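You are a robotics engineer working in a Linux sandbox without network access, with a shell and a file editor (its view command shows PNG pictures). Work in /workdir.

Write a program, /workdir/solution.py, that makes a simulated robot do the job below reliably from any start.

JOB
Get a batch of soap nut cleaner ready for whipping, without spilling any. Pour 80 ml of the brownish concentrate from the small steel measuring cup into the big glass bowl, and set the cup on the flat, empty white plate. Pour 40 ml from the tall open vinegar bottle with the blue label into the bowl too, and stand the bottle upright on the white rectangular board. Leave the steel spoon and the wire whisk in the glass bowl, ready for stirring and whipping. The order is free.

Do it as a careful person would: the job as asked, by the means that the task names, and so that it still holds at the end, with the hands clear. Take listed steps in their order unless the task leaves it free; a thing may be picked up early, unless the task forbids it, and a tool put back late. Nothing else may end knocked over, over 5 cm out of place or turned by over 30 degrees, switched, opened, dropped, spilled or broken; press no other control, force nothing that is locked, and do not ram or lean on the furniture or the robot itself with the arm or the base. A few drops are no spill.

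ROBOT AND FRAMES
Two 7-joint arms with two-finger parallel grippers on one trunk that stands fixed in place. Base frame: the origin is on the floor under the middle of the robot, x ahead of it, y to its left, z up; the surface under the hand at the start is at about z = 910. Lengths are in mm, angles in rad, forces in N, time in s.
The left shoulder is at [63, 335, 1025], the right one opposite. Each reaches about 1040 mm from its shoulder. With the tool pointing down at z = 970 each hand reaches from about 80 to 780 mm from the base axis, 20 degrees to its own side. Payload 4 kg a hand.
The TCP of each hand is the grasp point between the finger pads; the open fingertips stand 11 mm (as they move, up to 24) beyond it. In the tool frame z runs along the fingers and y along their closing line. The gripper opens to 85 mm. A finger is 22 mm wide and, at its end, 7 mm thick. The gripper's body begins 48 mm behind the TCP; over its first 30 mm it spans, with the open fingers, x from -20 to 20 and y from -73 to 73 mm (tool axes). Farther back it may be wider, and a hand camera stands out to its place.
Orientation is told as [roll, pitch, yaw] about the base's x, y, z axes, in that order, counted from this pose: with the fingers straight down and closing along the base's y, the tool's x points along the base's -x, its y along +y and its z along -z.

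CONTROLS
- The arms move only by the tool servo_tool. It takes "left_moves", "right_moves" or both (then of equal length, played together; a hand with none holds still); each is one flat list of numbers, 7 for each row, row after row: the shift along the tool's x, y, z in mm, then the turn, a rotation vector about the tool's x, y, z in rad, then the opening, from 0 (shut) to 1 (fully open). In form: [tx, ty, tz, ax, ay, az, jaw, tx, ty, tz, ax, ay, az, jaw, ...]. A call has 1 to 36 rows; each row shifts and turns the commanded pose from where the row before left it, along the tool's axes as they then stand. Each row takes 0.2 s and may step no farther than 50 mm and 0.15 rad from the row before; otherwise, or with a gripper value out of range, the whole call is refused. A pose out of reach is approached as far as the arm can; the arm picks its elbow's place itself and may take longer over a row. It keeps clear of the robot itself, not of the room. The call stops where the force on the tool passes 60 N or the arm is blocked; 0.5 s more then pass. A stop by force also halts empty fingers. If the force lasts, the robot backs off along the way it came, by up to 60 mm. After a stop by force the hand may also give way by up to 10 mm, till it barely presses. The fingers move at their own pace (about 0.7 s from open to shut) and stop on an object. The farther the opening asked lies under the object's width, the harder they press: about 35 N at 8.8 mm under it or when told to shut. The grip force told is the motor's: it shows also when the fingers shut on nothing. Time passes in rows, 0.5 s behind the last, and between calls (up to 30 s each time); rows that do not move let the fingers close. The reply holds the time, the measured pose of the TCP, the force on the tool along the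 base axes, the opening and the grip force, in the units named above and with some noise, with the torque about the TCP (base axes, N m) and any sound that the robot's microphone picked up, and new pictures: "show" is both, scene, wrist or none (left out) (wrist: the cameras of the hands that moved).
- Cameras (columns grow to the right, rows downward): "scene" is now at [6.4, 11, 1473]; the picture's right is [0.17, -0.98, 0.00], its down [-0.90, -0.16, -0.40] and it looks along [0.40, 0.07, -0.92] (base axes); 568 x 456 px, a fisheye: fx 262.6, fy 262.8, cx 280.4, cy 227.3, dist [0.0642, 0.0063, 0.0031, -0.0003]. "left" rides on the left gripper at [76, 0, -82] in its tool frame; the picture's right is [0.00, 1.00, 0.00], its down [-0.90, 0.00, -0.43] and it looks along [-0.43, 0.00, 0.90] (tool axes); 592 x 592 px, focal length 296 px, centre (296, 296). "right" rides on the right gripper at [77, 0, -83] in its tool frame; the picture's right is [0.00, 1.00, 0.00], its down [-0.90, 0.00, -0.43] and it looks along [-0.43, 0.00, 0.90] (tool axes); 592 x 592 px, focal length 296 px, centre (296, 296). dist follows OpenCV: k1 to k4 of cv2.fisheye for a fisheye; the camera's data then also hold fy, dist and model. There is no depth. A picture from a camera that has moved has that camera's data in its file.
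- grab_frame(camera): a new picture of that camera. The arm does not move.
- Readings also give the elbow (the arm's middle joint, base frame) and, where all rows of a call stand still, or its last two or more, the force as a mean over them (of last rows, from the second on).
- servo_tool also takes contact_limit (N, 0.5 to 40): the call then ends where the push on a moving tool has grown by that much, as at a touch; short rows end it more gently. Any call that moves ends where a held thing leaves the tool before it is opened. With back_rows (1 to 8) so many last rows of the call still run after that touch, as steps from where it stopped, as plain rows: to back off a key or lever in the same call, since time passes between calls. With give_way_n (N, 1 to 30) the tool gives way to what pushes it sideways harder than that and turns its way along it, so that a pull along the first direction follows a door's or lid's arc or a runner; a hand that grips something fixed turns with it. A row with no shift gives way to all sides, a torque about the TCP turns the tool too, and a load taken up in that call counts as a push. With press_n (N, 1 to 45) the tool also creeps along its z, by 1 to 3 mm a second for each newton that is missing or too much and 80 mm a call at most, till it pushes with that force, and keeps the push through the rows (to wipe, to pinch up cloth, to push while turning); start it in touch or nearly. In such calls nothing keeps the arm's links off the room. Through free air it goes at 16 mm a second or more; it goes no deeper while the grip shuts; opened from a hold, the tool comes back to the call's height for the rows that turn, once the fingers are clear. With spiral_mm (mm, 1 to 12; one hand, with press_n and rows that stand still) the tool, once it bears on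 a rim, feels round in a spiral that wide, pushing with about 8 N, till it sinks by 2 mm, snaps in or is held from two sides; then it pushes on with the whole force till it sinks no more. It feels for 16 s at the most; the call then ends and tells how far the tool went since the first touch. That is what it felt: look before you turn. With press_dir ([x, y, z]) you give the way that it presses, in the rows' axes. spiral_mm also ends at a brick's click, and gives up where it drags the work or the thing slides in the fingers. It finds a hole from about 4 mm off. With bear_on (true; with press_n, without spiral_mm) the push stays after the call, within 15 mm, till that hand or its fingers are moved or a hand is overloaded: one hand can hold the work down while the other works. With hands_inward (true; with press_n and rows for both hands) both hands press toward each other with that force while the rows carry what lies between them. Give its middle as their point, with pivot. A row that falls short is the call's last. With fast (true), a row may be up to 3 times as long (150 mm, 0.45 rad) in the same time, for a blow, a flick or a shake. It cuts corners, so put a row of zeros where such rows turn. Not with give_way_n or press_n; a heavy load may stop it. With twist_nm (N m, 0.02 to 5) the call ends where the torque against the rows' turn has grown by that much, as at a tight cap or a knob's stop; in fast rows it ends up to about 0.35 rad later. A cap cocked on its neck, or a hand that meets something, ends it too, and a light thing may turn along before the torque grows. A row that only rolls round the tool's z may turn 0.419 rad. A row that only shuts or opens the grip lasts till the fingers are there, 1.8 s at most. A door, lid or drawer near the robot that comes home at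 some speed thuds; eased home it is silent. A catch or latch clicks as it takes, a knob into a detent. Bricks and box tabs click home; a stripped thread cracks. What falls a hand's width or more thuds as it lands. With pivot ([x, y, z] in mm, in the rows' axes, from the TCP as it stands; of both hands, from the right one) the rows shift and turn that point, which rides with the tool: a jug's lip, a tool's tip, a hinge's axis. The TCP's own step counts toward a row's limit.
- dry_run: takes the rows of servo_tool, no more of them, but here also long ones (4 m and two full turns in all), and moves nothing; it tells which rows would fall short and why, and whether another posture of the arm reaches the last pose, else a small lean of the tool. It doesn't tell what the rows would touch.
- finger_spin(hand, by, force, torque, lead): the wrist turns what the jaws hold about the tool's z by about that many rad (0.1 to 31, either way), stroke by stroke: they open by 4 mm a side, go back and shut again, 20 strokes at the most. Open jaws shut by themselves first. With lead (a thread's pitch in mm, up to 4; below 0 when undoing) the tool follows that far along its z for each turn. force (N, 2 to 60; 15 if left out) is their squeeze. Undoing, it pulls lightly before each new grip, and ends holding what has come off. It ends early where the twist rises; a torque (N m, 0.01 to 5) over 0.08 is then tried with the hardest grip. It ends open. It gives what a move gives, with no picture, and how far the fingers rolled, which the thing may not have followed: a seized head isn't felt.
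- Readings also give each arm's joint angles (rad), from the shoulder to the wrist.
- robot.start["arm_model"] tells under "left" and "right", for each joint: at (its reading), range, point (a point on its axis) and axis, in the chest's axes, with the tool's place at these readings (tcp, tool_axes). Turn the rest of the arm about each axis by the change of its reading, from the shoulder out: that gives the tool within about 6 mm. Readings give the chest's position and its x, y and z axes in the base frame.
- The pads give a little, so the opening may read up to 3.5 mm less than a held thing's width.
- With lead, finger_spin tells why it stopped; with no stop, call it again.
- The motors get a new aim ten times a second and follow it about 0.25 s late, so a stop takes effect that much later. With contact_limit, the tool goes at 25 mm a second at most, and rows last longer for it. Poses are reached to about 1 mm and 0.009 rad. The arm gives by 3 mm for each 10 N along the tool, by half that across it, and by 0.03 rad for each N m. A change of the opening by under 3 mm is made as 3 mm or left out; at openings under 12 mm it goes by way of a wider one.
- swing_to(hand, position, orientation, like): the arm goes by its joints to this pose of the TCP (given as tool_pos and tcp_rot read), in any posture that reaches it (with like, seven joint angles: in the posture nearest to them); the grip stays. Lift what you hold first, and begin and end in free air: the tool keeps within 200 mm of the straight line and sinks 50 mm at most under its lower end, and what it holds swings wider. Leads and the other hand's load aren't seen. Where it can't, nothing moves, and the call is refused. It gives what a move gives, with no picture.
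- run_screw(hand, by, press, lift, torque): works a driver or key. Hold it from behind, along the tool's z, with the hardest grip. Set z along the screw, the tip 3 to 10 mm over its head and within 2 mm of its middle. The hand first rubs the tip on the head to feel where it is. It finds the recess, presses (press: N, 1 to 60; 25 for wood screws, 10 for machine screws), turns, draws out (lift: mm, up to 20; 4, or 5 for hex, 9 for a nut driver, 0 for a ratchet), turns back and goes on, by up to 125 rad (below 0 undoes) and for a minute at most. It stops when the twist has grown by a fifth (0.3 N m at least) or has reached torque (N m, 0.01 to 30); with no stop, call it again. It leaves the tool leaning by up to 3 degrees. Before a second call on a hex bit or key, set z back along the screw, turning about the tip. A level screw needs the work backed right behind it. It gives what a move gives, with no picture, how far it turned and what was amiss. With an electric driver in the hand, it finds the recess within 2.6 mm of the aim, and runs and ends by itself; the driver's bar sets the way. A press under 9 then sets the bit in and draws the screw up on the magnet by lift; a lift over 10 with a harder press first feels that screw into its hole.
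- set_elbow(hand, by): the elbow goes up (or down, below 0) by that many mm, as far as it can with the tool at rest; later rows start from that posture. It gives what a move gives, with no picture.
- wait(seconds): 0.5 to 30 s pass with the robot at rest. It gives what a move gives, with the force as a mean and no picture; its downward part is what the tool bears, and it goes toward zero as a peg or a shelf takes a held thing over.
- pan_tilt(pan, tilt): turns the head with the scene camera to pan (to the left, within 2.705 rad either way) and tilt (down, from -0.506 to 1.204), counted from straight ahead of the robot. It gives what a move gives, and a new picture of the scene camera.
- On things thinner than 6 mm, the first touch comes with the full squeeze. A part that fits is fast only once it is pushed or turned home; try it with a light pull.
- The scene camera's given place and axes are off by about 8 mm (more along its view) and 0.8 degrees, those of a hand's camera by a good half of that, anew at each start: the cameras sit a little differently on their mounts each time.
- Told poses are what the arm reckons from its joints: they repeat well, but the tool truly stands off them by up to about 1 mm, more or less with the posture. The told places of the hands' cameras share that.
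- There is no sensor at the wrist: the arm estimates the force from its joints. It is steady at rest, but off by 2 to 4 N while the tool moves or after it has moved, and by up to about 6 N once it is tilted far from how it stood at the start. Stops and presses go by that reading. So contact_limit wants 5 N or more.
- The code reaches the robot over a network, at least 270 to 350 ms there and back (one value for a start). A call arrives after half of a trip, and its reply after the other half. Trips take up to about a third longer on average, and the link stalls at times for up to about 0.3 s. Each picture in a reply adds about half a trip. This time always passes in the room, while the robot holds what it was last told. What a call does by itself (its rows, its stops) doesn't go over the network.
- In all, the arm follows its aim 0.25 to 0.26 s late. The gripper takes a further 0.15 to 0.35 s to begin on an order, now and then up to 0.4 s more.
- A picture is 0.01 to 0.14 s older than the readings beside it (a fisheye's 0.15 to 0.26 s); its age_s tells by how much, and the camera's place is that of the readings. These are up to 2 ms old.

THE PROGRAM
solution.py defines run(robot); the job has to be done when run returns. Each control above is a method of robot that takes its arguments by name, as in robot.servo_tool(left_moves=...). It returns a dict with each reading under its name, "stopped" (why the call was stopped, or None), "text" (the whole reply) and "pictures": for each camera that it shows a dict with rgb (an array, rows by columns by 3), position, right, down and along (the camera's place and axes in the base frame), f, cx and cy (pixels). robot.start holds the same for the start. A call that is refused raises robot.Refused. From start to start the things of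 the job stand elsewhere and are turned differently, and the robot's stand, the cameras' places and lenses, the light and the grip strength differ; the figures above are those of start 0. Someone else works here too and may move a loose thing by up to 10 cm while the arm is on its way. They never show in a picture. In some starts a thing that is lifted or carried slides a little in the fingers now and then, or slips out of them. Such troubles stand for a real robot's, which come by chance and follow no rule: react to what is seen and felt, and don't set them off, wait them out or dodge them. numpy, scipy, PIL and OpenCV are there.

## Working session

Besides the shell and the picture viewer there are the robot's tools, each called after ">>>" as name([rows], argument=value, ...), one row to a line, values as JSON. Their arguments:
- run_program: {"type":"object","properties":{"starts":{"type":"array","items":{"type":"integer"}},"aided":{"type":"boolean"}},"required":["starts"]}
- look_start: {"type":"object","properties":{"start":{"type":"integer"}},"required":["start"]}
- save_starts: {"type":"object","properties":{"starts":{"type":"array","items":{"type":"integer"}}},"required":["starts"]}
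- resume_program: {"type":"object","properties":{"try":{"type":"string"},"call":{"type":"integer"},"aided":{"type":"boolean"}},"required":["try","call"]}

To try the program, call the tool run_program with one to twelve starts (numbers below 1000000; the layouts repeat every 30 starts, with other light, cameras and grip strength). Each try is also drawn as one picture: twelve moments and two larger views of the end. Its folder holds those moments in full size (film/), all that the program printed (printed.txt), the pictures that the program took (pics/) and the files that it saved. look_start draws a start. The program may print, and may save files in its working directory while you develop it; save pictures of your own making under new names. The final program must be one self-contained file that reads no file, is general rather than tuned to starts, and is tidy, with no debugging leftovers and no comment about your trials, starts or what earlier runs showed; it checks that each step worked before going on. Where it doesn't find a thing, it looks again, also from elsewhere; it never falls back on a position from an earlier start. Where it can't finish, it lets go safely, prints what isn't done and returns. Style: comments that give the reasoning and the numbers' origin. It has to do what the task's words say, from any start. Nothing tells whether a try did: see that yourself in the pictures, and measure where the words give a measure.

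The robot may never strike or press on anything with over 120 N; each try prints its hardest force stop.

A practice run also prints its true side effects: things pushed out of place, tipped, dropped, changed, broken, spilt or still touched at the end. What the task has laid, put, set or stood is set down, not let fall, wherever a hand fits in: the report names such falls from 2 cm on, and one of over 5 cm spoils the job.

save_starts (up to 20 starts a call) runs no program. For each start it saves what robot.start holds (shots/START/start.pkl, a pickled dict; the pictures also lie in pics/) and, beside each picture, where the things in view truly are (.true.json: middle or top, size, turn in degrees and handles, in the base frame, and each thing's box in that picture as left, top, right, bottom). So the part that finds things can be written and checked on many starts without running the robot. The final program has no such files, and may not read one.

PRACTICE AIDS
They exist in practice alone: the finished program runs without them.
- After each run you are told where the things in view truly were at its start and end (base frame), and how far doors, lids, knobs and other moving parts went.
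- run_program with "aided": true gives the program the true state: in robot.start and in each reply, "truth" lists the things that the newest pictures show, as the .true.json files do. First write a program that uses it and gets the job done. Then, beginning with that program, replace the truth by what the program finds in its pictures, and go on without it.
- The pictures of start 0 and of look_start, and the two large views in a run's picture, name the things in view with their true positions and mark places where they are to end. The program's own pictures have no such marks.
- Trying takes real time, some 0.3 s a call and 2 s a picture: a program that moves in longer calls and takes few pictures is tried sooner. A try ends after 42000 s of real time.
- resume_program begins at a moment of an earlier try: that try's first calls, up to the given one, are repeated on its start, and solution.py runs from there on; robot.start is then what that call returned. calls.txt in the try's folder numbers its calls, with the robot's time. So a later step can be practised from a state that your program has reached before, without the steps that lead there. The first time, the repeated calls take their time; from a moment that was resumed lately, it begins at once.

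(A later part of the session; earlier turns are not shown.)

```bash
cd /workdir && ls -la . src dev && wc -l src/*.py && cat src/a_head.py src/b_arm.py
```

```text
.:
total 108
drwxr-xr-x  9 agent agent  4096 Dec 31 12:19 .
drwxr-xr-x 22 root  root   4096 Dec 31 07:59 ..
drwxr-xr-x  2 agent agent  4096 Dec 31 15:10 dev
-rw-r--r--  1 agent agent     0 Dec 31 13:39 log.txt
drwxr-xr-x  2 agent agent  4096 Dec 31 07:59 pics
drwxr-xr-x 37 agent agent  4096 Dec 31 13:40 runs
drwxr-xr-x 42 agent agent  4096 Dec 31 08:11 shots
-rw-r--r--  1 agent agent 71402 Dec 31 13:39 solution.py
drwxr-xr-x  2 agent agent  4096 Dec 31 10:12 src
drwxr-xr-x  3 agent agent  4096 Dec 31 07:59 start0
drwxr-xr-x  2 agent agent  4096 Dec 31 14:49 v

dev:
total 240
drwxr-xr-x 2 agent agent  4096 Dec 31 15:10 .
drwxr-xr-x 9 agent agent  4096 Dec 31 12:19 ..
-rw-r--r-- 1 agent agent   360 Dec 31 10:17 allfake.sh
-rw-r--r-- 1 agent agent  3189 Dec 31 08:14 base.py
-rw-r--r-- 1 agent agent  1068 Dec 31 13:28 brief.py
-rw-r--r-- 1 agent agent  3023 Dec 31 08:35 calib0.py
-rw-r--r-- 1 agent agent  1249 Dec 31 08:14 e1.py
-rw-r--r-- 1 agent agent  1342 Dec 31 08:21 e2.py
-rw-r--r-- 1 agent agent  5017 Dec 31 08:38 e3.py
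-rw-r--r-- 1 agent agent  2162 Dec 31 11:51 e4.py
-rw-r--r-- 1 agent agent   310 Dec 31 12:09 ed.py
-rw-r--r-- 1 agent agent  1615 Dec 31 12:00 env.py
-rw-r--r-- 1 agent agent  4851 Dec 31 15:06 fake.py
-rw-r--r-- 1 agent agent   824 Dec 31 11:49 g1.py
-rw-r--r-- 1 agent agent   753 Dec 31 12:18 h1.py
-rw-r--r-- 1 agent agent   448 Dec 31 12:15 h2.py
-rw-r--r-- 1 agent agent  1108 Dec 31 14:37 k1.py
-rw-r--r-- 1 agent agent   896 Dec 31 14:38 k2.py
-rw-r--r-- 1 agent agent   454 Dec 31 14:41 k3.py
-rw-r--r-- 1 agent agent   768 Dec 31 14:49 k4.py
-rw-r--r-- 1 agent agent  2359 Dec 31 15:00 k5.py
-rw-r--r-- 1 agent agent  1972 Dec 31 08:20 kin.py
-rw-r--r-- 1 agent agent  2042 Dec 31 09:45 ld.py
-rw-r--r-- 1 agent agent   229 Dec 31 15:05 lg.sh
-rw-r--r-- 1 agent agent   655 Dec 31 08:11 mont.py
-rw-r--r-- 1 agent agent  1072 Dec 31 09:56 o1.py
-rw-r--r-- 1 agent agent   728 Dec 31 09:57 o2.py
-rw-r--r-- 1 agent agent  2610 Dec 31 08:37 p1.py
-rw-r--r-- 1 agent agent  1235 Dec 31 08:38 p2.py
-rw-r--r-- 1 agent agent   524 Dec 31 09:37 p3.py
-rw-r--r-- 1 agent agent   441 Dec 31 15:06 s1.py
-rw-r--r-- 1 agent agent  1128 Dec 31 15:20 s2.py
-rw-r--r-- 1 agent agent 61469 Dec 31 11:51 sol_008.py
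-rw-r--r-- 1 agent agent  4232 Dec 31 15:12 spy.py
-rw-r--r-- 1 agent agent   836 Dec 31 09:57 t1.py
-rw-r--r-- 1 agent agent  1300 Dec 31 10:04 t2.py
-rw-r--r-- 1 agent agent   638 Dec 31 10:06 t3.py
-rw-r--r-- 1 agent agent   872 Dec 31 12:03 t4.py
-rw-r--r-- 1 agent agent   577 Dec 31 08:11 tab.py
-rw-r--r-- 1 agent agent   878 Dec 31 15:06 w1.py
-rw-r--r-- 1 agent agent  1528 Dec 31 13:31 weigh.py
-rw-r--r-- 1 agent agent  1006 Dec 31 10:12 why.py

src:
total 84
drwxr-xr-x 2 agent agent  4096 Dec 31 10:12 .
drwxr-xr-x 9 agent agent  4096 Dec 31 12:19 ..
-rw-r--r-- 1 agent agent  4428 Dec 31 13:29 a_head.py
-rw-r--r-- 1 agent agent 11184 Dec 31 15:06 b_arm.py
-rw-r--r-- 1 agent agent  6630 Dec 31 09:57 c_camera.py
-rw-r--r-- 1 agent agent 11373 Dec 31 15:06 d_find.py
-rw-r--r-- 1 agent agent  9742 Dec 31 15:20 e_things.py
-rw-r--r-- 1 agent agent 24285 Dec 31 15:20 f_job.py
  134 src/a_head.py
  234 src/b_arm.py
  130 src/c_camera.py
  213 src/d_find.py
  198 src/e_things.py
  500 src/f_job.py
 1409 total
"""Gets a batch of soap nut cleaner ready for whipping.

The right hand pours, first from the measuring cup and then from the bottle.
Meanwhile the left hand's camera watches the liquid in the bowl: the bowl
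flares, so the width of the surface tells how much has arrived, however full
the vessel was.  The left hand then leans the spoon and the whisk in the bowl.
They go in last because they would hide the surface.

Lengths are in mm, volumes in ml and angles in degrees unless marked otherwise.
"""
import itertools
from collections import namedtuple

import cv2
import numpy as np
from scipy import ndimage
from scipy.optimize import least_squares
from scipy.spatial.distance import cdist
from scipy.spatial.transform import Rotation

# The things' shapes, measured on rectified pictures of the hand cameras.
COUNTER = 910.0
BOARD_TOP = COUNTER + 8
BOARD_HALF = np.array([150.0, 180.0])
BOWL_RADIUS, BOWL_TOP = 124.0, BOARD_TOP + 105
PLATE_RADIUS, PLATE_TOP = 99.5, COUNTER + 20
CUP_RADIUS, CUP_HEIGHT = 39.0, 52.0
BOTTLE_RADIUS, BOTTLE_HEIGHT = 33.0, 233.0

UP = np.array([0.0, 0.0, 1.0])
TOOL_DOWN = np.diag([-1.0, 1.0, -1.0])  # the tool's axes at roll = pitch = yaw = 0
# A swing may sink by 50 mm; from here the fingers still pass over the bottle.
SWING_HEIGHT = COUNTER + BOTTLE_HEIGHT + 95
# Someone may move a thing by 100 mm; this far it is looked for around its last place.
NUDGE = 130


class Trouble(Exception):
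    """A step could not be done as planned."""


# ---------------------------------------------------------------- geometry

def unit(vector):
    return np.asarray(vector, float) / np.linalg.norm(vector)


def heading(azimuth):
    """The level unit vector at this angle from the base's x."""
    return np.array([np.cos(np.radians(azimuth)), np.sin(np.radians(azimuth)), 0.0])


def azimuth_of(vector):
    return float(np.degrees(np.arctan2(vector[1], vector[0])))


def wrapped(angle):
    return (angle + 180) % 360 - 180


def at_height(point, z):
    return np.array([point[0], point[1], z], float)


def apart(a, b):
    """The distance of two points seen from above."""
    return float(np.hypot(a[0] - b[0], a[1] - b[1]))


def rotation(rotvec):
    return cv2.Rodrigues(np.asarray(rotvec, float))[0]


def rotvec_of(matrix):
    return Rotation.from_matrix(matrix).as_rotvec()


def tipped(azimuth, angle):
    """The rotation that leans an upright thing's top toward this azimuth."""
    return rotation(heading(azimuth + 90) * np.radians(angle))


class Pose(namedtuple("Pose", "p R")):
    """A place and three axes (the columns of R)."""

    def times(self, other):
        return Pose(self.p + self.R @ other.p, self.R @ other.R)

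    def inverse(self):
        return Pose(-self.R.T @ self.p, self.R.T)

    def points(self, local):
        return np.asarray(local, float) @ self.R.T + self.p

    def shifted(self, by):
        return Pose(self.p + by, self.R)

    def at_height(self, z):
        return Pose(at_height(self.p, z), self.R)

    def gap_to(self, other):
        """How far the other pose is away, in mm and in rad."""
        return np.linalg.norm(other.p - self.p), np.linalg.norm(rotvec_of(self.R.T @ other.R))


def upright(point, azimuth):
    """The pose of a standing thing whose x points along this azimuth."""
    return Pose(np.asarray(point, float), rotation(UP * np.radians(azimuth)))


def tool_pose(point, azimuth, dip, camera_on_top=True):
    """The fingers point along the azimuth and dip that far under the horizon."""
    level, dip = heading(azimuth), np.radians(dip)
    z = level * np.cos(dip) - UP * np.sin(dip)
    x = (level * np.sin(dip) + UP * np.cos(dip)) * (1 if camera_on_top else -1)
    return Pose(np.asarray(point, float), np.column_stack([x, np.cross(z, x), z]))


def camera_pose(point, azimuth, dip):
    """The tool pose that puts the hand's camera at this point."""
    pose = tool_pose(point, azimuth, dip)
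    return pose.shifted(-pose.R @ [77.0, 0.0, -83.0])


def steps_along(start, way, step, turn):
    """Poses from the start through the way, at most step mm and turn rad apart."""
    for goal in way:
        spin = rotvec_of(start.R.T @ goal.R)
        count = int(max(np.linalg.norm(goal.p - start.p) / step, np.linalg.norm(spin) / turn)) + 1
        for share in np.arange(1, count + 1) / count:
            yield Pose(start.p + share * (goal.p - start.p), start.R @ rotation(share * spin))
        start = goal


# ---------------------------------------------------------------- the arms

# Balls (x, y, z, radius in the tool frame) that cover knuckles, palm, wrist
# and the camera's housing.
HAND_BALLS = np.array(
    [[0, y, -62, 22] for y in (-52, 52)] + [[0, y, -90, 22] for y in (-40, 40)]
    + [[0, 0, -80, 32], [0, 0, -120, 42]] + [[0, 0, z, 48] for z in (-170, -215, -260, -310)]
    + [[80, y, -95, 22] for y in (-45, -15, 15, 45)], float)
FOREARM_RADII = [85, 65, 55, 55, 55, 55]  # from the elbow, whose housing stands out, to the wrist

# A stretch of a plan: tool poses, what to keep off, the fingers' gap, and balls
# (in the tool frame) that cover what they hold.
Leg = namedtuple("Leg", "way obstacles gap load", defaults=(85, np.zeros((0, 4))))


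def placed(balls, pose):
    return np.c_[pose.points(balls[:, :3]), balls[:, 3]]


def clearance(balls, obstacles):
    """The least gap between balls and upright cylinders (x, y, radius, top)."""
    obstacles = np.asarray(obstacles, float)
    beside = np.linalg.norm(balls[:, None, :2] - obstacles[:, :2], axis=2) - obstacles[:, 2]
    above = balls[:, None, 2] - obstacles[:, 3]
    outside = np.hypot(np.maximum(beside, 0), np.maximum(above, 0))
    return float((outside + np.minimum(np.maximum(beside, above), 0) - balls[:, None, 3]).min())


class Kinematics:
    """Foretells the postures that rows lead to.

    The robot keeps clear of itself only, and its elbow may drift into a joint's
    stop halfway through a pour, so whole ways are tried on this model first.
    """

    def __init__(self, start, side):
        model = start["arm_model"][side]
        chest = np.array(start["chest position"])
        self.home = np.array(model["at"])
        self.low, self.high = np.array(model["range"]).T
        self.pivots = np.array(model["point"]) + chest
        self.axes = np.array([unit(axis) for axis in model["axis"]])
        self.tool = Pose(np.array(model["tcp"]) + chest, np.array(model["tool_axes"]).T)

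    def forward(self, joints):
        """The tool's pose, and each joint's pivot and axis."""
        turn, shift, pivots, axes = np.eye(3), np.zeros(3), [], []
        for pivot, axis, angle in zip(self.pivots, self.axes, joints - self.home):
            pivots.append(turn @ pivot + shift)
            axes.append(turn @ axis)
            turn = turn @ rotation(axis * angle)
            shift = pivots[-1] - turn @ pivot
        return Pose(shift, turn).times(self.tool), np.array(pivots), np.array(axes)

    def solve(self, goal, joints):
        """The joints nearest to the given ones that reach the goal, or None."""
        for _ in range(12):
            pose, pivots, axes = self.forward(joints)
            # 300 mm, the hand's length, weigh as much as one rad.
            error = np.r_[(goal.p - pose.p) / 300, rotvec_of(goal.R @ pose.R.T)]
            if np.linalg.norm(error) < 0.004:
                return joints
            jacobian = np.vstack([np.cross(axes, pose.p - pivots).T / 300, axes.T])
            change = jacobian.T @ np.linalg.solve(jacobian @ jacobian.T + 1e-3 * np.eye(6), error)
            joints = joints + change * min(1, 0.4 / np.abs(change).max())
        return None

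    def posture(self, goal, swivel, twin=False):
        """Joints for the goal with the elbow leant outward by swivel from straight up.

        Shoulder and wrist are nearly ball joints of z-y-z angles, which gives
        a first guess in closed form.  Its twin has the first joint half a turn on.
        """
        shoulder, elbow, wrist = self.pivots[[1, 3, 5]]
        upper, fore = np.linalg.norm(elbow - shoulder), np.linalg.norm(wrist - elbow)
        span = goal.p - goal.R[:, 2] * np.linalg.norm(self.tool.p - wrist) - shoulder
        cosine = (span @ span - upper ** 2 - fore ** 2) / (2 * upper * fore)
        if abs(cosine) >= 1:
            return None
        bend, along = np.arccos(cosine), unit(span)
        lean = rotation(-along * np.radians(swivel) * np.sign(shoulder[1]))
        hinge = lean @ unit(np.cross(UP, along))
        rise = np.arctan2(fore * np.sin(bend), upper + fore * cosine)
        link = rotation(-hinge * rise) @ along
        arm = np.column_stack([np.cross(hinge, link), hinge, link])
        signs = np.ones(7)
        links = [UP, elbow - shoulder, wrist - elbow, self.tool.R[:, 2]]
        signs[::2] = np.sign((self.axes[::2] * links).sum(axis=1))
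        chain = np.eye(3)
        for index, angle in enumerate(signs * self.home):
            chain = chain @ rotation([0, angle, 0] if index % 2 else [0, 0, angle])
        hand = (arm @ rotation([0, bend, 0])).T @ goal.R @ self.tool.R.T @ chain
        first, last = Rotation.from_matrix([arm, hand]).as_euler("ZYZ")
        if twin:
            first = first * [1, -1, 1] - np.pi * np.sign(first) * [1, 0, 1]
        return self.solve(goal, signs * np.r_[first, bend, last])

    def margin(self, joints):
        """How far (rad) the tightest joint is from its stop, or the arm from stretched."""
        room = np.minimum(joints - self.low, self.high - joints)
        room[3] *= 2.5  # the elbow's bend follows from the pose alone, so it needs less
        return min(room.min(), joints[3] - 0.3)

    def balls(self, joints, gap):
        """Balls that cover the forearm and the hand with its fingers this far open."""
        pose, pivots, _ = self.forward(joints)
        tip = np.interp(gap, [20, 85], [12, 2])  # the tips come forward as they shut
        fingers = [[0, side * (gap / 2 + out), z, radius] for side in (-1, 1)
                   for out, z, radius in ((2, tip, 11), (10, -27, 16))]
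        forearm = np.c_[np.linspace(pivots[3], pivots[5], 6), FOREARM_RADII]
        return np.vstack([placed(np.vstack([HAND_BALLS, fingers]), pose), forearm])

    def rate(self, joints, legs, other_arm, floor=0.0):
        """How safely the legs can be run from these joints, past the other arm's balls.

        1 stands for 0.3 rad of room in every joint and 15 mm around arm and
        load, 0 or less for a way that fails.  Gives up once under the floor.
        """
        if joints is None:
            return -1.0
        pose, worst = self.forward(joints)[0], 1.0
        for leg in legs:
            for pose in steps_along(pose, leg.way, 40, 0.15):
                joints = self.solve(pose, joints)
                if joints is None:
                    return -1.0
                balls = np.vstack([self.balls(joints, leg.gap), placed(leg.load, pose)])
                between = cdist(balls[:, :3], other_arm[:, :3]) - balls[:, 3:] - other_arm[:, 3]
                room = min(clearance(balls, leg.obstacles), between.min() - 10)
                worst = min(worst, self.margin(joints) / 0.3, room / 15)
                if worst <= floor:
                    return worst
        return worst


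class Arm:
    """Moves one arm through poses given in the base frame."""

    def __init__(self, robot, side, readings):
        self.robot, self.side, self.readings = robot, side, readings
        self.model, self.camera = Kinematics(robot.start, side), Camera(robot, side)
        self.opening, self.gripping = 85.0, False
        self.aim = self.pose

    def read(self, name):
        return np.array(self.readings[f"{self.side}_{name}"], float)

    @property
    def pose(self):
        turn = Rotation.from_euler("xyz", self.read("tcp_rot")).as_matrix()
        return Pose(self.read("tool_pos"), turn @ TOOL_DOWN)

    @property
    def joints(self):
        return self.read("joint angles")

    @property
    def gap(self):
        return float(self.read("finger_gap"))

    def play(self, rows, **options):
        """Runs the rows and tells why they stopped, if they did."""
        for first in range(0, len(rows), 36):
            moves = [float(value) for row in rows[first:first + 36] for value in row]
            self.readings.update(self.robot.servo_tool(**{f"{self.side}_moves": moves}, **options))
            if self.readings["stopped"]:
                break
        return self.readings["stopped"]

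    def rows(self, start, way, step, turn):
        rows = []
        for pose in steps_along(start, way, step, turn):
            change = start.inverse().times(pose)
            rows.append([*change.p, *rotvec_of(change.R), self.opening / 85])
            start = pose
        return rows

    def try_move(self, *way, step=40.0, turn=0.13, **options):
        """Goes along the way and tells why it stopped, if it did."""
        stopped = self.play(self.rows(self.aim, way, step, turn), **options)
        # Rows count from the commanded pose, which is lost after a stop or a miss.
        shift, spin = self.pose.gap_to(way[-1])
        self.aim = self.pose if stopped or shift > 4 or spin > 0.03 else way[-1]
        return stopped

    def move(self, *way, **options):
        stopped = self.try_move(*way, **options)
        shift, spin = self.pose.gap_to(way[-1])
        if stopped or shift > 8 or spin > 0.06:
            raise Trouble(f"the {self.side} arm ended {shift:.0f} mm short ({stopped})")

    def high_over(self, pose):
        """A pose to swing to or from.  That high, the wrist can't point the fingers inward."""
        out = (pose.p - self.model.pivots[1]) * [1, 1, 0]
        lean = (np.interp(np.linalg.norm(out), [200, 450], [5, 25])
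                * np.interp(pose.R[:, 2] @ unit(out), [-0.5, 0.1, 0.35], [1.5, 1, 0]))
        ahead = max(0, 300 - np.linalg.norm(out))  # nor may it be over the shoulder
        return Pose(at_height(pose.p, SWING_HEIGHT) + [ahead, 0, 0] - 2 * lean * unit(out),
                    tipped(azimuth_of(-out), lean) @ pose.R)

    def swing(self, pose, joints):
        if self.aim.p[2] < SWING_HEIGHT - 25:
            clear = self.aim.at_height(max(self.aim.p[2], BOWL_TOP + 90))
            self.try_move(clear, self.high_over(clear))  # the wrist's stop may end this a little early
        if self.aim.p[2] < SWING_HEIGHT - 60:
            raise Trouble(f"the {self.side} arm does not get high enough to swing")
        angles = Rotation.from_matrix(pose.R @ TOOL_DOWN).as_euler("xyz")
        self.readings.update(self.robot.swing_to(
            hand=self.side, position=pose.p.tolist(), orientation=angles.tolist(),
            like=joints.tolist()))
        self.aim = self.pose

    def raise_elbow(self):
        """A pour leaves the elbow hanging outward, from where it would fold toward the wall."""
        joints = self.model.posture(self.aim, 28)
        if joints is not None:
            rise = self.model.forward(joints)[1][3, 2] - self.read("elbow")[2]
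            if rise > 10:
                self.readings.update(self.robot.set_elbow(hand=self.side, by=float(rise)))

    def set_gap(self, gap, gripping=False):
        self.opening, self.gripping = min(gap, 85), gripping
        self.play([[0, 0, 0, 0, 0, 0, self.opening / 85]] * 3)

    def is_loaded(self):
        """Whether anything keeps the fingers apart, once they have had time to shut."""
        if self.gripping:
            self.wait(1.0)
        return self.gripping and self.gap > self.opening + 3

    def wait(self, seconds):
        self.readings.update(self.robot.wait(seconds=seconds))
```

```bash
cd /workdir && cat src/c_camera.py src/d_find.py
```

```text
# ---------------------------------------------------------------- the cameras

def sampled(image, pixels):
    """The image's values at these (column, row) places; 0 outside it."""
    places = np.clip(pixels, -9, 9999).astype(np.float32).reshape(-1, pixels.shape[-2], 2)
    values = cv2.remap(image, places, None, cv2.INTER_LINEAR)
    return values.reshape(pixels.shape[:-1] + image.shape[2:])


def slopes_of(image, blur):
    smooth = cv2.GaussianBlur(image, (0, 0), blur)
    return [cv2.Sobel(smooth, -1, *order, scale=1 / 8) for order in ((1, 0), (0, 1))]


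def edge_field(logs, granite):
    """Four numbers a pixel that tell how it would suit an outline.

    Steel may be lighter or darker than its ground, so the first two give only
    the edge's direction, as a vector at twice its angle; a slope of 2 % a pixel
    makes it half as long as a sharp edge does.  The other two point toward the
    granite and reach a length of 1 at a clean border.
    """
    across, down = slopes_of(logs, 0.8)
    xx, yy, xy = ((a * b).mean(axis=2) for a, b in ((across, across), (down, down), (across, down)))
    strength = xx + yy + 0.02 ** 2
    return np.dstack([(xx - yy) / strength, 2 * xy / strength]
                     + [4 * slope for slope in slopes_of(granite, 1.2)])


def edge_weights(normals):
    """What to multiply an edge field by for an outline with these outward normals."""
    x, y = np.moveaxis(normals / (np.linalg.norm(normals, axis=-1, keepdims=True) + 1e-9), -1, 0)
    return np.stack([0.7 * (x * x - y * y), 1.4 * x * y, 0.3 * x, 0.3 * y], axis=-1)


class View:
    """One picture of a hand's camera, with the colours that tell things apart."""

    def __init__(self, picture, mount):
        self.mount = mount  # shared with the camera, so later calibration counts here too
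        self.told = Pose(np.array(picture["position"], float),
                         np.column_stack([picture[axis] for axis in ("right", "down", "along")]))
        self.focal = picture["f"]
        self.centre = np.array([picture["cx"], picture["cy"]]) - 0.5  # told from the pixel's corner
        self.rgb = np.asarray(picture["rgb"], np.uint8)
        # Logarithms make exposure and colour cast mere offsets.  The brightest
        # twentieth of a picture is white: board, plate, paper or a highlight.
        logs = np.log(self.rgb.astype(np.float32) + 10)
        self.logs = logs - np.median(logs[logs[..., 2] >= np.percentile(logs[..., 2], 95)], axis=0)
        red, green, blue = cv2.split(cv2.GaussianBlur(self.logs, (0, 0), 0.8))
        self.tan = np.float32((green - blue > 0.17) & (green - blue > red - green) & (red > green))
        self.granite = np.clip((red - green - 0.04) / 0.16, 0, 1) * (1 - self.tan)
        self.blue = np.clip((blue - red - 0.12) / 0.4, 0, 1)
        self.edges = edge_field(self.logs, self.granite)
        # Open fingers hide the lower corners, and the palm what is left of the last rows.
        self.clear = np.ones_like(red)
        self.clear[345:, :190] = self.clear[345:, -190:] = self.clear[495:] = 0

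    @property
    def pose(self):
        return self.told.times(Pose(self.mount[:3], rotation(self.mount[3:])))

    def pixels(self, points):
        local = self.pose.inverse().points(points)
        return local[..., :2] / np.maximum(local[..., 2:], 1) * self.focal + self.centre

    def on_plane(self, pixels, z):
        """Where the rays through these pixels meet the level plane at z."""
        pose, slopes = self.pose, (np.asarray(pixels, float) - self.centre) / self.focal
        rays = slopes @ pose.R[:, :2].T + pose.R[:, 2]
        return pose.p + rays * (z - pose.p[2]) / np.minimum(rays[..., 2:], -0.01)

    def shows(self, points):
        return sampled(self.clear, self.pixels(points))

    def map(self, corner, size, z):
        """The edge field of a level square at 1 mm a pixel, and where it is shown."""
        seen = self.pose.inverse()
        lens = np.array([[self.focal, 0, self.centre[0]], [0, self.focal, self.centre[1]], [0, 0, 1]])
        warp = lens @ np.c_[seen.R[:, :2], seen.points(at_height(corner, z))]
        logs, granite, clear = (
            cv2.warpPerspective(image, warp, (size, size), flags=cv2.INTER_LINEAR | cv2.WARP_INVERSE_MAP)
            for image in (self.logs, self.granite, self.clear))
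        ahead = np.add.outer(warp[2, 1] * np.arange(size), warp[2, 0] * np.arange(size)) > -warp[2, 2]
        shown = cv2.erode(clear, np.ones((7, 7))) * ahead
        return np.dstack([edge_field(logs, granite) * shown[..., None], shown])


class Camera:
    """A hand's camera that works out how it sits on its mount.

    Its told place is off by up to 12 mm.  The speckles of the granite counter,
    matched between pictures, coincide only under the right correction.
    """

    def __init__(self, robot, side):
        self.robot, self.side = robot, side
        self.mount = np.zeros(6)
        self.frames, self.pairs = [], []

    def look(self):
        return View(self.robot.grab_frame(camera=self.side)["pictures"][self.side], self.mount)

    def learn_from(self, view):
        counter = cv2.erode(np.uint8(cv2.blur(view.granite, (7, 7)) > 0.3), np.ones((11, 11)))
        spots, marks = cv2.SIFT_create(1500, contrastThreshold=0.012).detectAndCompute(
            view.rgb[..., 0], counter)
        if len(spots) < 30:
            return
        pixels = np.array([spot.pt for spot in spots]) - 0.25  # SIFT's doubling shifts them
        for other, other_pixels, other_marks in self.frames:
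            near = cdist(view.on_plane(pixels, COUNTER), other.on_plane(other_pixels, COUNTER)) < 35
            found = cv2.BFMatcher().knnMatch(marks, other_marks, 2, np.uint8(near))
            sure = [two[0] for two in found if len(two) == 2 and two[0].distance < 0.65 * two[1].distance]
            if len(sure) > 15:
                self.pairs.append((view, pixels[[match.queryIdx for match in sure]],
                                   other, other_pixels[[match.trainIdx for match in sure]]))
        self.frames = self.frames[:5] + [(view, pixels, marks)]
        spread = np.array([5, 5, 5, 0.008, 0.008, 0.008])  # the mount's usual error, mm and rad

        def misfit(mount):
            self.mount[:] = mount
            gaps = [(b.pixels(a.on_plane(in_a, COUNTER)) - in_b).ravel() / 0.4
                    for a, in_a, b, in_b in self.pairs]
            # True matches agree within 0.4 px; arcsinh mutes the false ones.
            return np.concatenate([mount / spread, *map(np.arcsinh, gaps)])

        self.mount[:] = least_squares(misfit, self.mount.copy(), x_scale=spread).x


# ---------------------------------------------------------------- finding things

class Outline:
    """A thing's border seen from above, from one half of it as (x, half width, height)."""

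    def __init__(self, *strokes, turn=360):
        points, normals = [], []
        for stroke in strokes:
            for start, end in zip(np.array(stroke[:-1], float), np.array(stroke[1:], float)):
                count = int(np.linalg.norm(end - start) / 5) + 2  # short edges weigh more
                points += [start + (end - start) * (index + 0.5) / count for index in range(count)]
                normals += [unit(np.cross(UP, end - start))] * count
        self.points, self.normals = (np.vstack([half, np.array(half) * [1, -1, 1]])
                                     for half in (points, normals))
        x, y, _ = self.points.T
        self.quarters = np.eye(4)[2 * (x > np.median(x)) + (y > 0)]
        self.turn = turn  # it looks the same after a turn by this much

    def fit(self, views, poses, whole=True):
        """How well the views show it at each pose: 0 by chance, 1 at best."""
        tangents = np.cross(self.normals, UP)
        points = np.array([pose.points([self.points, self.points + tangents]) for pose in poses])
        total, count = 0, 0
        for view in views:
            here, onward = np.moveaxis(view.pixels(points), 1, 0)
            shown = view.shows(points[:, 0])
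            weights = edge_weights((onward - here)[..., ::-1] * [1, -1])
            total += ((sampled(view.edges, here) * weights).sum(axis=2) * shown) @ self.quarters
            count += shown @ self.quarters
        if not whole:
            return total.sum(axis=1) / np.maximum(count.sum(axis=1), 0.3 * len(self.points))
        # A scrap of it proves nothing, and each quarter must fit: a cord looks like a handle.
        quarters = total / np.maximum(count, 0.7 * self.quarters.sum(axis=0))
        return (quarters.mean(axis=1) + quarters.min(axis=1)) / 2

    def guesses(self, views, around, reach, count=6):
        """The likeliest poses within reach of the given one, on a map with 3 mm cells."""
        half = int(np.linalg.norm(self.points[:, :2], axis=1).max() / 3) + 2
        cells = 2 * (reach // 3 + half)
        corner = around.p[:2] - 1.5 * cells
        layers = sum(view.map(corner, 3 * cells, around.p[2] + self.points[:, 2].mean()) for view in views)
        layers = [cv2.resize(layer, (cells, cells), interpolation=cv2.INTER_AREA)
                  for layer in cv2.split(layers)]
        found = []
        for azimuth in range(0, self.turn, 3):
            turned = upright([0, 0, 0], azimuth)
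            column, row = np.int32(np.round(turned.points(self.points)[:, :2] / 3) + half).T
            kernel = np.zeros((2 * half + 1, 2 * half + 1, 5), np.float32)
            np.add.at(kernel, (row, column), np.c_[
                edge_weights(turned.points(self.normals)[:, :2]), np.ones(len(row))])
            *parts, shown = (cv2.filter2D(layer, -1, weights)[half:-half, half:-half]
                             for layer, weights in zip(layers, cv2.split(kernel)))
            _, score, _, cell = cv2.minMaxLoc(sum(parts) / (shown + len(row)))
            place = corner + 3 * (np.array(cell) + half) + 1
            found.append((score, upright(at_height(place, around.p[2]), azimuth)))
        poses = []
        for _, pose in sorted(found, key=lambda entry: -entry[0]):
            if all(np.any(np.array(pose.gap_to(other)) > [15, 0.2]) for other in poses):
                poses.append(pose)
        return poses[:count]


def slid(x, y, turn):
    """A small move on the counter; the turn is in mm at 100 mm from the middle."""
    return Pose(np.array([x, y, 0.0]), rotation(UP * turn / 100))


def climb(fit, pose):
    """Improves the pose by ever smaller moves; gives its fit and the pose."""
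    for step in (2, 2, 1, 1, 0.5, 0.25):
        poses = [pose.times(slid(*move))
                 for move in itertools.product(step * np.array([0, -1, 1, -2, 2]), repeat=3)]
        scores = fit(poses)
        pose = poses[np.argmax(scores)]
    return scores.max(), pose


def circle(radius, height, angles=np.arange(0, 360, 10)):
    return np.array([radius * heading(angle) + height * UP for angle in angles])


HALF_ROUND = np.arange(180, -1, -5)
PLATE_SHAPE = Outline(circle(PLATE_RADIUS, 19, HALF_ROUND), turn=1)
BOARD_SHAPE = Outline([(-150, 0, 7), (-150, 180, 7), (150, 180, 7), (150, 0, 7)], turn=180)
# In the frames of these three, x runs from the handle to the working end.
CUP_SHAPE = Outline(
    [(-126, 0, 51), (-123, 7, 51), (-116, 10, 51), (-95, 9.3, 51), (-45, 8.2, 51)],
    circle(39.5, 51.5, HALF_ROUND[3:]))
SPOON_SHAPE = Outline(
    [(-94.5, 0, 3), (-93, 4, 3), (-88, 6, 3), (-60, 5.6, 6), (-20, 4.3, 9), (34, 3.3, 12),
     (38, 8, 12), (45, 15, 12), (55, 18.8, 13), (62, 19.5, 13), (72, 18.3, 14),
     (82, 14.5, 15), (90, 10, 16), (94.5, 4, 17), (94.5, 0, 17)])
WHISK_SHAPE = Outline(
    [(-133, 0, 10), (-133, 3, 10), (-133, 6, 10), (-132, 10.2, 10), (-95, 10.2, 13),
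     (-60, 10.2, 15), (-25, 10.2, 18), (-18, 8.5, 18), (-17, 4.5, 18), (20, 9.5, 21),
     (60, 19, 24), (85, 24.5, 26), (103, 26, 27), (120, 24, 28), (135, 16, 29), (143, 5, 30)],
    [(20, 6, 21), (60, 13, 24), (85, 17, 26), (110, 17, 27)])

RING_RADIUS, RING_HEIGHT = 15.7, 216.2  # what the cap left on the bottle's neck


def bottle_fit(views, feet):
    """How well the views show the bottle standing on each of these points.

    The glass hardly shows, and the label may face any way.  So its straight
    sides, its grey and blue body and the blue ring on its neck all get a vote.
    """
    feet, votes, counts = np.asarray(feet)[:, None], np.zeros((4, 1)), np.zeros((4, 1))
    for view in views:
        toward = (view.pose.p - feet) * [1, 1, 0]
        span = np.maximum(np.linalg.norm(toward, axis=2, keepdims=True), 40)
        toward = toward / span

        def wall(radius, angles, heights):
            angles, heights = (np.reshape(values, (-1, np.shape(values)[-1], 1))
                               for values in (angles, heights))
            return feet + heights * UP + radius * (
                toward * np.cos(angles) + np.cross(UP, toward) * np.sin(angles))

        side, heights = np.repeat([1, -1], 8), np.tile(np.linspace(15, 125, 8), 2)
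        sides = wall(BOTTLE_RADIUS - 0.5, np.arccos(BOTTLE_RADIUS / span[:, 0]) * side, heights)
        here = view.pixels(sides)
        weights = edge_weights((view.pixels(sides - side[:, None] * UP) - here)[..., ::-1] * [1, -1])
        body = wall(24, 2.4 * np.arange(24), np.linspace(20, 120, 24))
        ring = wall(RING_RADIUS, np.linspace(-1.6, 1.6, 21), RING_HEIGHT + np.tile([-1.5, 0, 1.5], 7))
        cues = [(sides, (sampled(view.edges, here) * weights).sum(axis=2)),
                (body, 1 - sampled(view.granite, view.pixels(body))),
                (body, sampled(np.minimum(4 * cv2.blur(view.blue, (21, 21)), 1), view.pixels(body))),
                (ring, sampled(view.blue, view.pixels(ring)))]
        shown = [view.shows(points) for points, _ in cues]
        votes = votes + [(vote * seen).mean(axis=1) for (_, vote), seen in zip(cues, shown)]
        counts = counts + [seen.mean(axis=1) for seen in shown]
    sides, grey, label, ring = votes / np.maximum(counts, 1)
    return (np.maximum(sides, 0) * grey * (label + 2 * ring) / 2) ** (1 / 3)


class BottleShape:
    """Stands in for an Outline where the border depends on the viewpoint."""

    @staticmethod
    def fit(views, poses, whole=True):
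        return bottle_fit(views, [pose.p for pose in poses])

    @staticmethod
    def guesses(views, around, reach):
        grid = np.arange(-reach, reach + 1, 4)
        feet = around.p + np.array([[x, y, 0.0] for x in grid for y in grid])
        scores = np.concatenate([bottle_fit(views, part) for part in np.array_split(feet, 8)])
        return [Pose(feet[scores.argmax()], around.R)]


def find_wall(view):
    """The y of the pale wall on the right, which is where the dark granite ends."""
    across = np.arange(-400, -1000, -10)
    grid = np.array([[[x, y, COUNTER] for x in range(280, 480, 5)] for y in across])
    granite = np.median(sampled(view.logs, view.pixels(grid))[..., 2], axis=1) < -1.0
    return min(across[granite], default=-700)


# The bowl's inner radius at heights over the board.  It comes from watching the
# surface widen while weighed amounts were added to the batch's water.
WATER_LEVEL = 30.0
BOWL_HEIGHTS = np.arange(15, 60, 0.05)
BOWL_RADII = np.interp(BOWL_HEIGHTS, [15, 30.0, 33.9, 36.5, 60], [73, 88.03, 91.35, 92.92, 104])
BOWL_VOLUMES = np.cumsum(np.pi * BOWL_RADII ** 2 * 0.05) / 1000
# The last field is the scale that would put the surface at the water's level.
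Surface = namedtuple("Surface", "middle volume roughness tare_scale")


def find_surface(view, scale=1.0):
    """The liquid in the bowl, from a circle fitted to its border, or None.

    One pixel of radius is some 20 ml, so the border is placed within its pixel
    on 360 spokes.  Blue over red is used as it does not change with shadows.
    """
    z = BOARD_TOP + 32
    depth = ndimage.distance_transform_edt(np.pad(ndimage.binary_fill_holes(view.tan), 1))
    middle, radius = view.on_plane(np.unravel_index(depth.argmax(), depth.shape)[::-1], z), 90
    spokes = circle(1, 0, range(360))
    paleness = view.rgb[..., 2] / (view.rgb[..., 0] + 1.0)
    for span in (35, 15, 6, 3.5):
        pixels = view.pixels(middle + spokes[:, None] * (radius + np.linspace(-span, span, 57))[:, None])
        profile = ndimage.map_coordinates(paleness, [pixels[..., 1], pixels[..., 0]], order=1)
        inner, outer = profile[:, :6].mean(axis=1), profile[:, -6:].mean(axis=1)
        rise = outer - inner
        good = rise > max(0.1, 0.6 * np.percentile(rise, 80))
        if good.sum() < 120:
            return None
        inside = 0.5 + ((inner + outer)[good, None] / 2 - profile[good]) / (0.4 * rise[good, None])
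        border = radius + span * (2 * np.clip(inside, 0, 1).mean(axis=1) - 1)
        terms, weights = spokes[good] + UP, np.ones(len(border))
        for _ in range(10):  # the vessel and its stream cross some spokes
            fit = np.linalg.lstsq(terms * weights[:, None], border * weights, rcond=None)[0]
            misses = np.abs(border - terms @ fit)
            weights = (1 + (misses / (2 * np.median(misses) + 0.01)) ** 4) ** -0.5
        middle, radius = middle + fit * [1, 1, 0], fit[2]
    # The true surface is where the cone of sight is as wide as the bowl.
    eye = view.pose.p
    apparent = BOWL_RADII * (eye[2] - z) / (eye[2] - BOARD_TOP - BOWL_HEIGHTS)
    height = np.interp(radius * scale, apparent, BOWL_HEIGHTS)
    if np.median(misses) > 1.5 or not BOWL_HEIGHTS[0] < height < BOWL_HEIGHTS[-1]:
        return None
    return Surface(view.on_plane(view.pixels(middle), BOARD_TOP + height),
                   np.interp(height, BOWL_HEIGHTS, BOWL_VOLUMES), np.median(misses),
                   np.interp(WATER_LEVEL, BOWL_HEIGHTS, apparent) / radius)


def hidden_area(view, middle):
    """How many square mm of the liquid round this middle are hidden by steel."""
    grid = np.moveaxis(np.mgrid[-80:81, -80:81, 0:1], 0, -1)[:, :, 0]
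    hidden = 1 - sampled(view.tan, view.pixels(middle + grid))
    return hidden[np.linalg.norm(grid, axis=2) < 80].sum()
```

```bash
cd /workdir && cat src/e_things.py
```

```text
# ---------------------------------------------------------------- the things

class Thing:
    """What the job knows about one thing.  Its frame's origin is on its support."""

    name = shape = None
    side = "right"  # the hand that looks for it and handles it
    area = (400, -300)  # the middle of the part of the counter that is searched
    least_fit = 0.5  # about halfway between its own fit and that of look-alikes
    # The fingers' gap: when they hold it, to come round it, and the one asked for to grip it.
    width, opening, squeeze = None, 85, 0

    def find(self, views, around, reach, demand=1.0, whole=True):
        """Its pose within reach of the given one and as high as that, or None."""
        fit, pose = max((climb(lambda poses: self.shape.fit(views, poses, whole), guess)
                         for guess in self.shape.guesses(views, around, reach)),
                        key=lambda found: found[0])
        return pose if fit >= demand * self.least_fit else None

    def find_covered(self, view, around):
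        """Finds it near its last place while other things hide about a third of it."""
        return self.find([view], around, NUDGE, demand=0.7, whole=False)

    def find_anywhere(self, views):
        return self.find(views, upright(at_height(self.area, COUNTER), 0), 330)

    def confirm(self, view, pose):
        """Its pose if the view, which may show only a part, has it about there; else None."""
        fit, pose = climb(lambda poses: self.shape.fit([view], poses, whole=False), pose)
        return pose if fit >= 0.8 * self.least_fit else None

    @staticmethod
    def has_sunk(before, after):
        """Whether it slid far down in the fingers between two views of the hand's camera."""
        return False


class Plate(Thing):
    name, shape = "plate", PLATE_SHAPE
    floor = 6.0  # how high its flat middle is


class Board(Thing):
    name, shape, side, area, least_fit = "board", BOARD_SHAPE, "left", (600, 100), 0.4


class Vessel(Thing):
    """A thing to pour from."""

    amount = lip_radius = height = first_tilt = dip = None
    # The TCP's (forward, up) from its foot, from where it looks to where it grips.
    stations = ()
    # By tilt: the lip's height over the bowl's rim, how far the lip is past the
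    # bowl's middle, and the most to tilt between two readings.
    course = None
    # The azimuth to pour toward, and how far that is left of where the fingers point.
    ways = ()
    # Where the fingers may point when it is set down.
    headings = ()

    def approach(self, azimuth):
        """The tool's poses at the stations, in the vessel's frame."""
        return [tool_pose(forward * heading(azimuth) + up * UP, azimuth, self.dip)
                for forward, up in self.stations]

    def course_at(self, tilt):
        return [np.interp(tilt, self.course[:, 0], column) for column in self.course.T[1:]]

    def pouring(self, bowl, toward, aside, tilt):
        """Its pose when it leans toward an azimuth that lies aside of its own x."""
        height, overhang, _ = self.course_at(tilt)
        turn = tipped(toward, tilt) @ upright(bowl, toward - aside).R
        lip = at_height(bowl, BOWL_TOP + height) + overhang * heading(toward)
        return Pose(lip - turn @ (self.lip_radius * heading(aside) + self.height * UP), turn)


class Cup(Vessel):
    name, shape, area, amount = "cup", CUP_SHAPE, (400, -150), 80
    balls = np.array([[*point, 12] for height in (10, 42)
                      for point in circle(28, height, range(0, 360, 45))]
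                     + [[x, 0, 51, 10] for x in (-60, -90, -116)])
    # It is taken round its rim, as a full cup pivots in fingers that hold its handle.
    # The hand comes over the handle, just steeply enough for the palm to clear that.
    dip, stations = 38, ((-86, 116), (-26, 71), (4, 41))
    width, squeeze = 78, 64  # the full force, but should it slip, they don't flick it away
    lip_radius, height = CUP_RADIUS, CUP_HEIGHT
    # Upright, its foot clears the bowl's rim; the lip then sinks, so that the stream is short.
    course = np.array([(0, 80, -30, 3), (12, 56, -22, 3), (30, 29, -18, 2.2), (45, 15, -16, 2.5),
                       (80, 12, -14, 4)])
    first_tilt = 12  # up to 190 of its 230 ml stay in at this
    # Further left than 50 degrees, the stream would wet a fingertip.
    ways = ((128, 45), (120, 45), (113, 45), (124, 50), (135, 48))
    headings = (50, 40, 60, 30, 70, 20, 80, 100, 0, -50, -80)

    def approaches(self, place):
        return map(self.approach, (0, 22.5, -22.5))  # any further, a finger meets the handle

    @staticmethod
    def has_sunk(before, after):
        def liquid(view):  # it looks 1.3 % smaller for each mm
            hue = cv2.blur(view.logs[..., 0] - view.logs[..., 2], (5, 5))
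            return np.mean(np.abs(hue[280:510, 160:430] - np.median(hue[360:440, 250:340])) < 0.2)

        return liquid(after) < 0.9 * liquid(before)


class Bottle(Vessel):
    name, shape, area, least_fit, amount = "bottle", BottleShape, (400, 100), 0.38, 40
    balls = np.array([[*point, 12] for point in circle(22, 10, range(0, 360, 60))]
                     + [[0, 0, z, BOTTLE_RADIUS] for z in (35, 60, 85, 110, 130)]
                     + [[0, 0, 165, 23], [0, 0, 195, 15], [0, 0, 220, 16]])
    # It is taken just over its centre of mass, so that it does not pivot in the fingers.
    # The fingers come round it in steps too short to topple it, with the ring in view.
    width, dip = 64, 22
    stations = ((-135, 195), (-95, 168), (-55, 147), (-25, 145), (0, 140), (0, 100))
    ring = np.vstack([circle(RING_RADIUS, RING_HEIGHT + rise) for rise in (-1.5, 0, 1.5)])
    lip_radius, height = 0, BOTTLE_HEIGHT
    # Its belly has to clear the rim.  A thin stream clings to the neck for some
    # 50 mm, so the mouth goes to the middle.  Lying flat, it gives some 15 ml a degree.
    course = np.array([(0, 278, -150, 4), (30, 240, -75, 4), (45, 180, -45, 4), (60, 128, -20, 4),
                       (76, 86, 0, 3), (83, 67, 5, 1.0), (87, 58, 5, 0.5), (106, 30, 5, 0.5)])
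    first_tilt = 60  # three quarters full, it would begin to run here
    ways = ((105, 48), (120, 55), (120, 45), (90, 45), (135, 55))
    headings = (65, 50, 80, 100, 20)

    def approaches(self, place):
        return [self.approach(azimuth - azimuth_of(place.R[:, 0])) for azimuth in (80, 100, 60, 120, 40)]

    def ring_fit(self, view, poses):
        """How blue the view is where the ring's nearer half would be at each pose."""
        points = np.array([pose.points(self.ring) for pose in poses])
        distances = np.linalg.norm(points[0] - view.pose.p, axis=1)
        blue = sampled(view.blue, view.pixels(points[:, distances < distances.mean()]))
        return np.sqrt(blue).mean(axis=1)  # a pale whole counts for more than a vivid half

    def confirm(self, view, pose):
        fit, pose = climb(lambda poses: self.ring_fit(view, poses), pose)
        return pose if fit >= 0.6 else None

    @staticmethod
    def has_sunk(before, after):
        neck = np.s_[:200, 230:360]  # after 15 mm the ring shows here
        return after.blue[neck].mean() > before.blue[neck].mean() + 0.06

    def grip_seen(self, view, tool, grip):
        """The tool's pose in its frame, by where a view from the side has its ring.

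        Between two pads it can only slide, and pivot about their closing line.
        """
        grips = [Pose(grip.p + slide * UP, grip.R @ rotation([0, np.radians(pivot), 0]))
                 for slide in range(-2, 34) for pivot in range(-16, 17)]
        fits = self.ring_fit(view, [tool.times(other.inverse()) for other in grips])
        return grips[fits.argmax()] if fits.max() > 0.3 else grip


class Utensil(Thing):
    """A thing to lean in the bowl, head down and with its handle on the rim."""

    side, area = "left", (400, 300)
    grips = ()  # places along its handle
    leanings = ()  # the azimuth that its handle may point to, and its roll
    slope = rest = None  # how steeply it leans, and its point that lies on the rim

    def approaches(self, place):
        # Shut, the tips reach 24 mm past the TCP and stay 2 mm over the counter.
        for along, camera_on_top in itertools.product(self.grips, (False, True)):
            yield [tool_pose(point, 0, 90, camera_on_top)
                   for point in ([0, 0, 135], [along, 0, 62], [along, 0, 26])]

    def leaning(self, bowl, outward, roll, slope):
        """Its pose with the resting point on the rim at the outward azimuth."""
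        turn = (tipped(outward + 180, slope) @ upright(bowl, outward + 180).R
                @ rotation([np.radians(roll), 0, 0]))
        return Pose(at_height(bowl, BOWL_TOP) + 113 * heading(outward) - turn @ self.rest, turn)


class Spoon(Utensil):
    name, shape, least_fit = "spoon", SPOON_SHAPE, 0.47
    balls = np.array([[-88, 0, 3, 7], [-55, 0, 6, 7], [15, 0, 10, 7], [55, 0, 12, 19], [78, 0, 14, 17]])
    width, opening, grips = 9, 30, (-20, -40, 0)
    # At this slope its tip is just over the bowl's floor.
    slope, rest = 40, np.array([-66, 0, 0])
    leanings = ((0, 0), (-30, 0), (30, 15))


class Whisk(Utensil):
    name, shape, least_fit = "whisk", WHISK_SHAPE, 0.34
    balls = np.array([[-133, 0, 10, 11], [-95, 0, 13, 11], [-60, 0, 15, 11], [-25, 0, 18, 11],
                      [20, 0, 21, 12], [60, 0, 24, 21], [90, 0, 26, 28], [117, 0, 28, 28]])
    width, opening, grips = 20, 42, (-95, -112, -80)
    slope, rest = 33, np.array([-60, 0, 3])
    # Rolling it about its handle lets the hand come from the robot's side.
    leanings = ((70, 35), (100, 45), (45, 25))


PLATE, BOARD, CUP, BOTTLE, SPOON, WHISK = Plate(), Board(), Cup(), Bottle(), Spoon(), Whisk()
```

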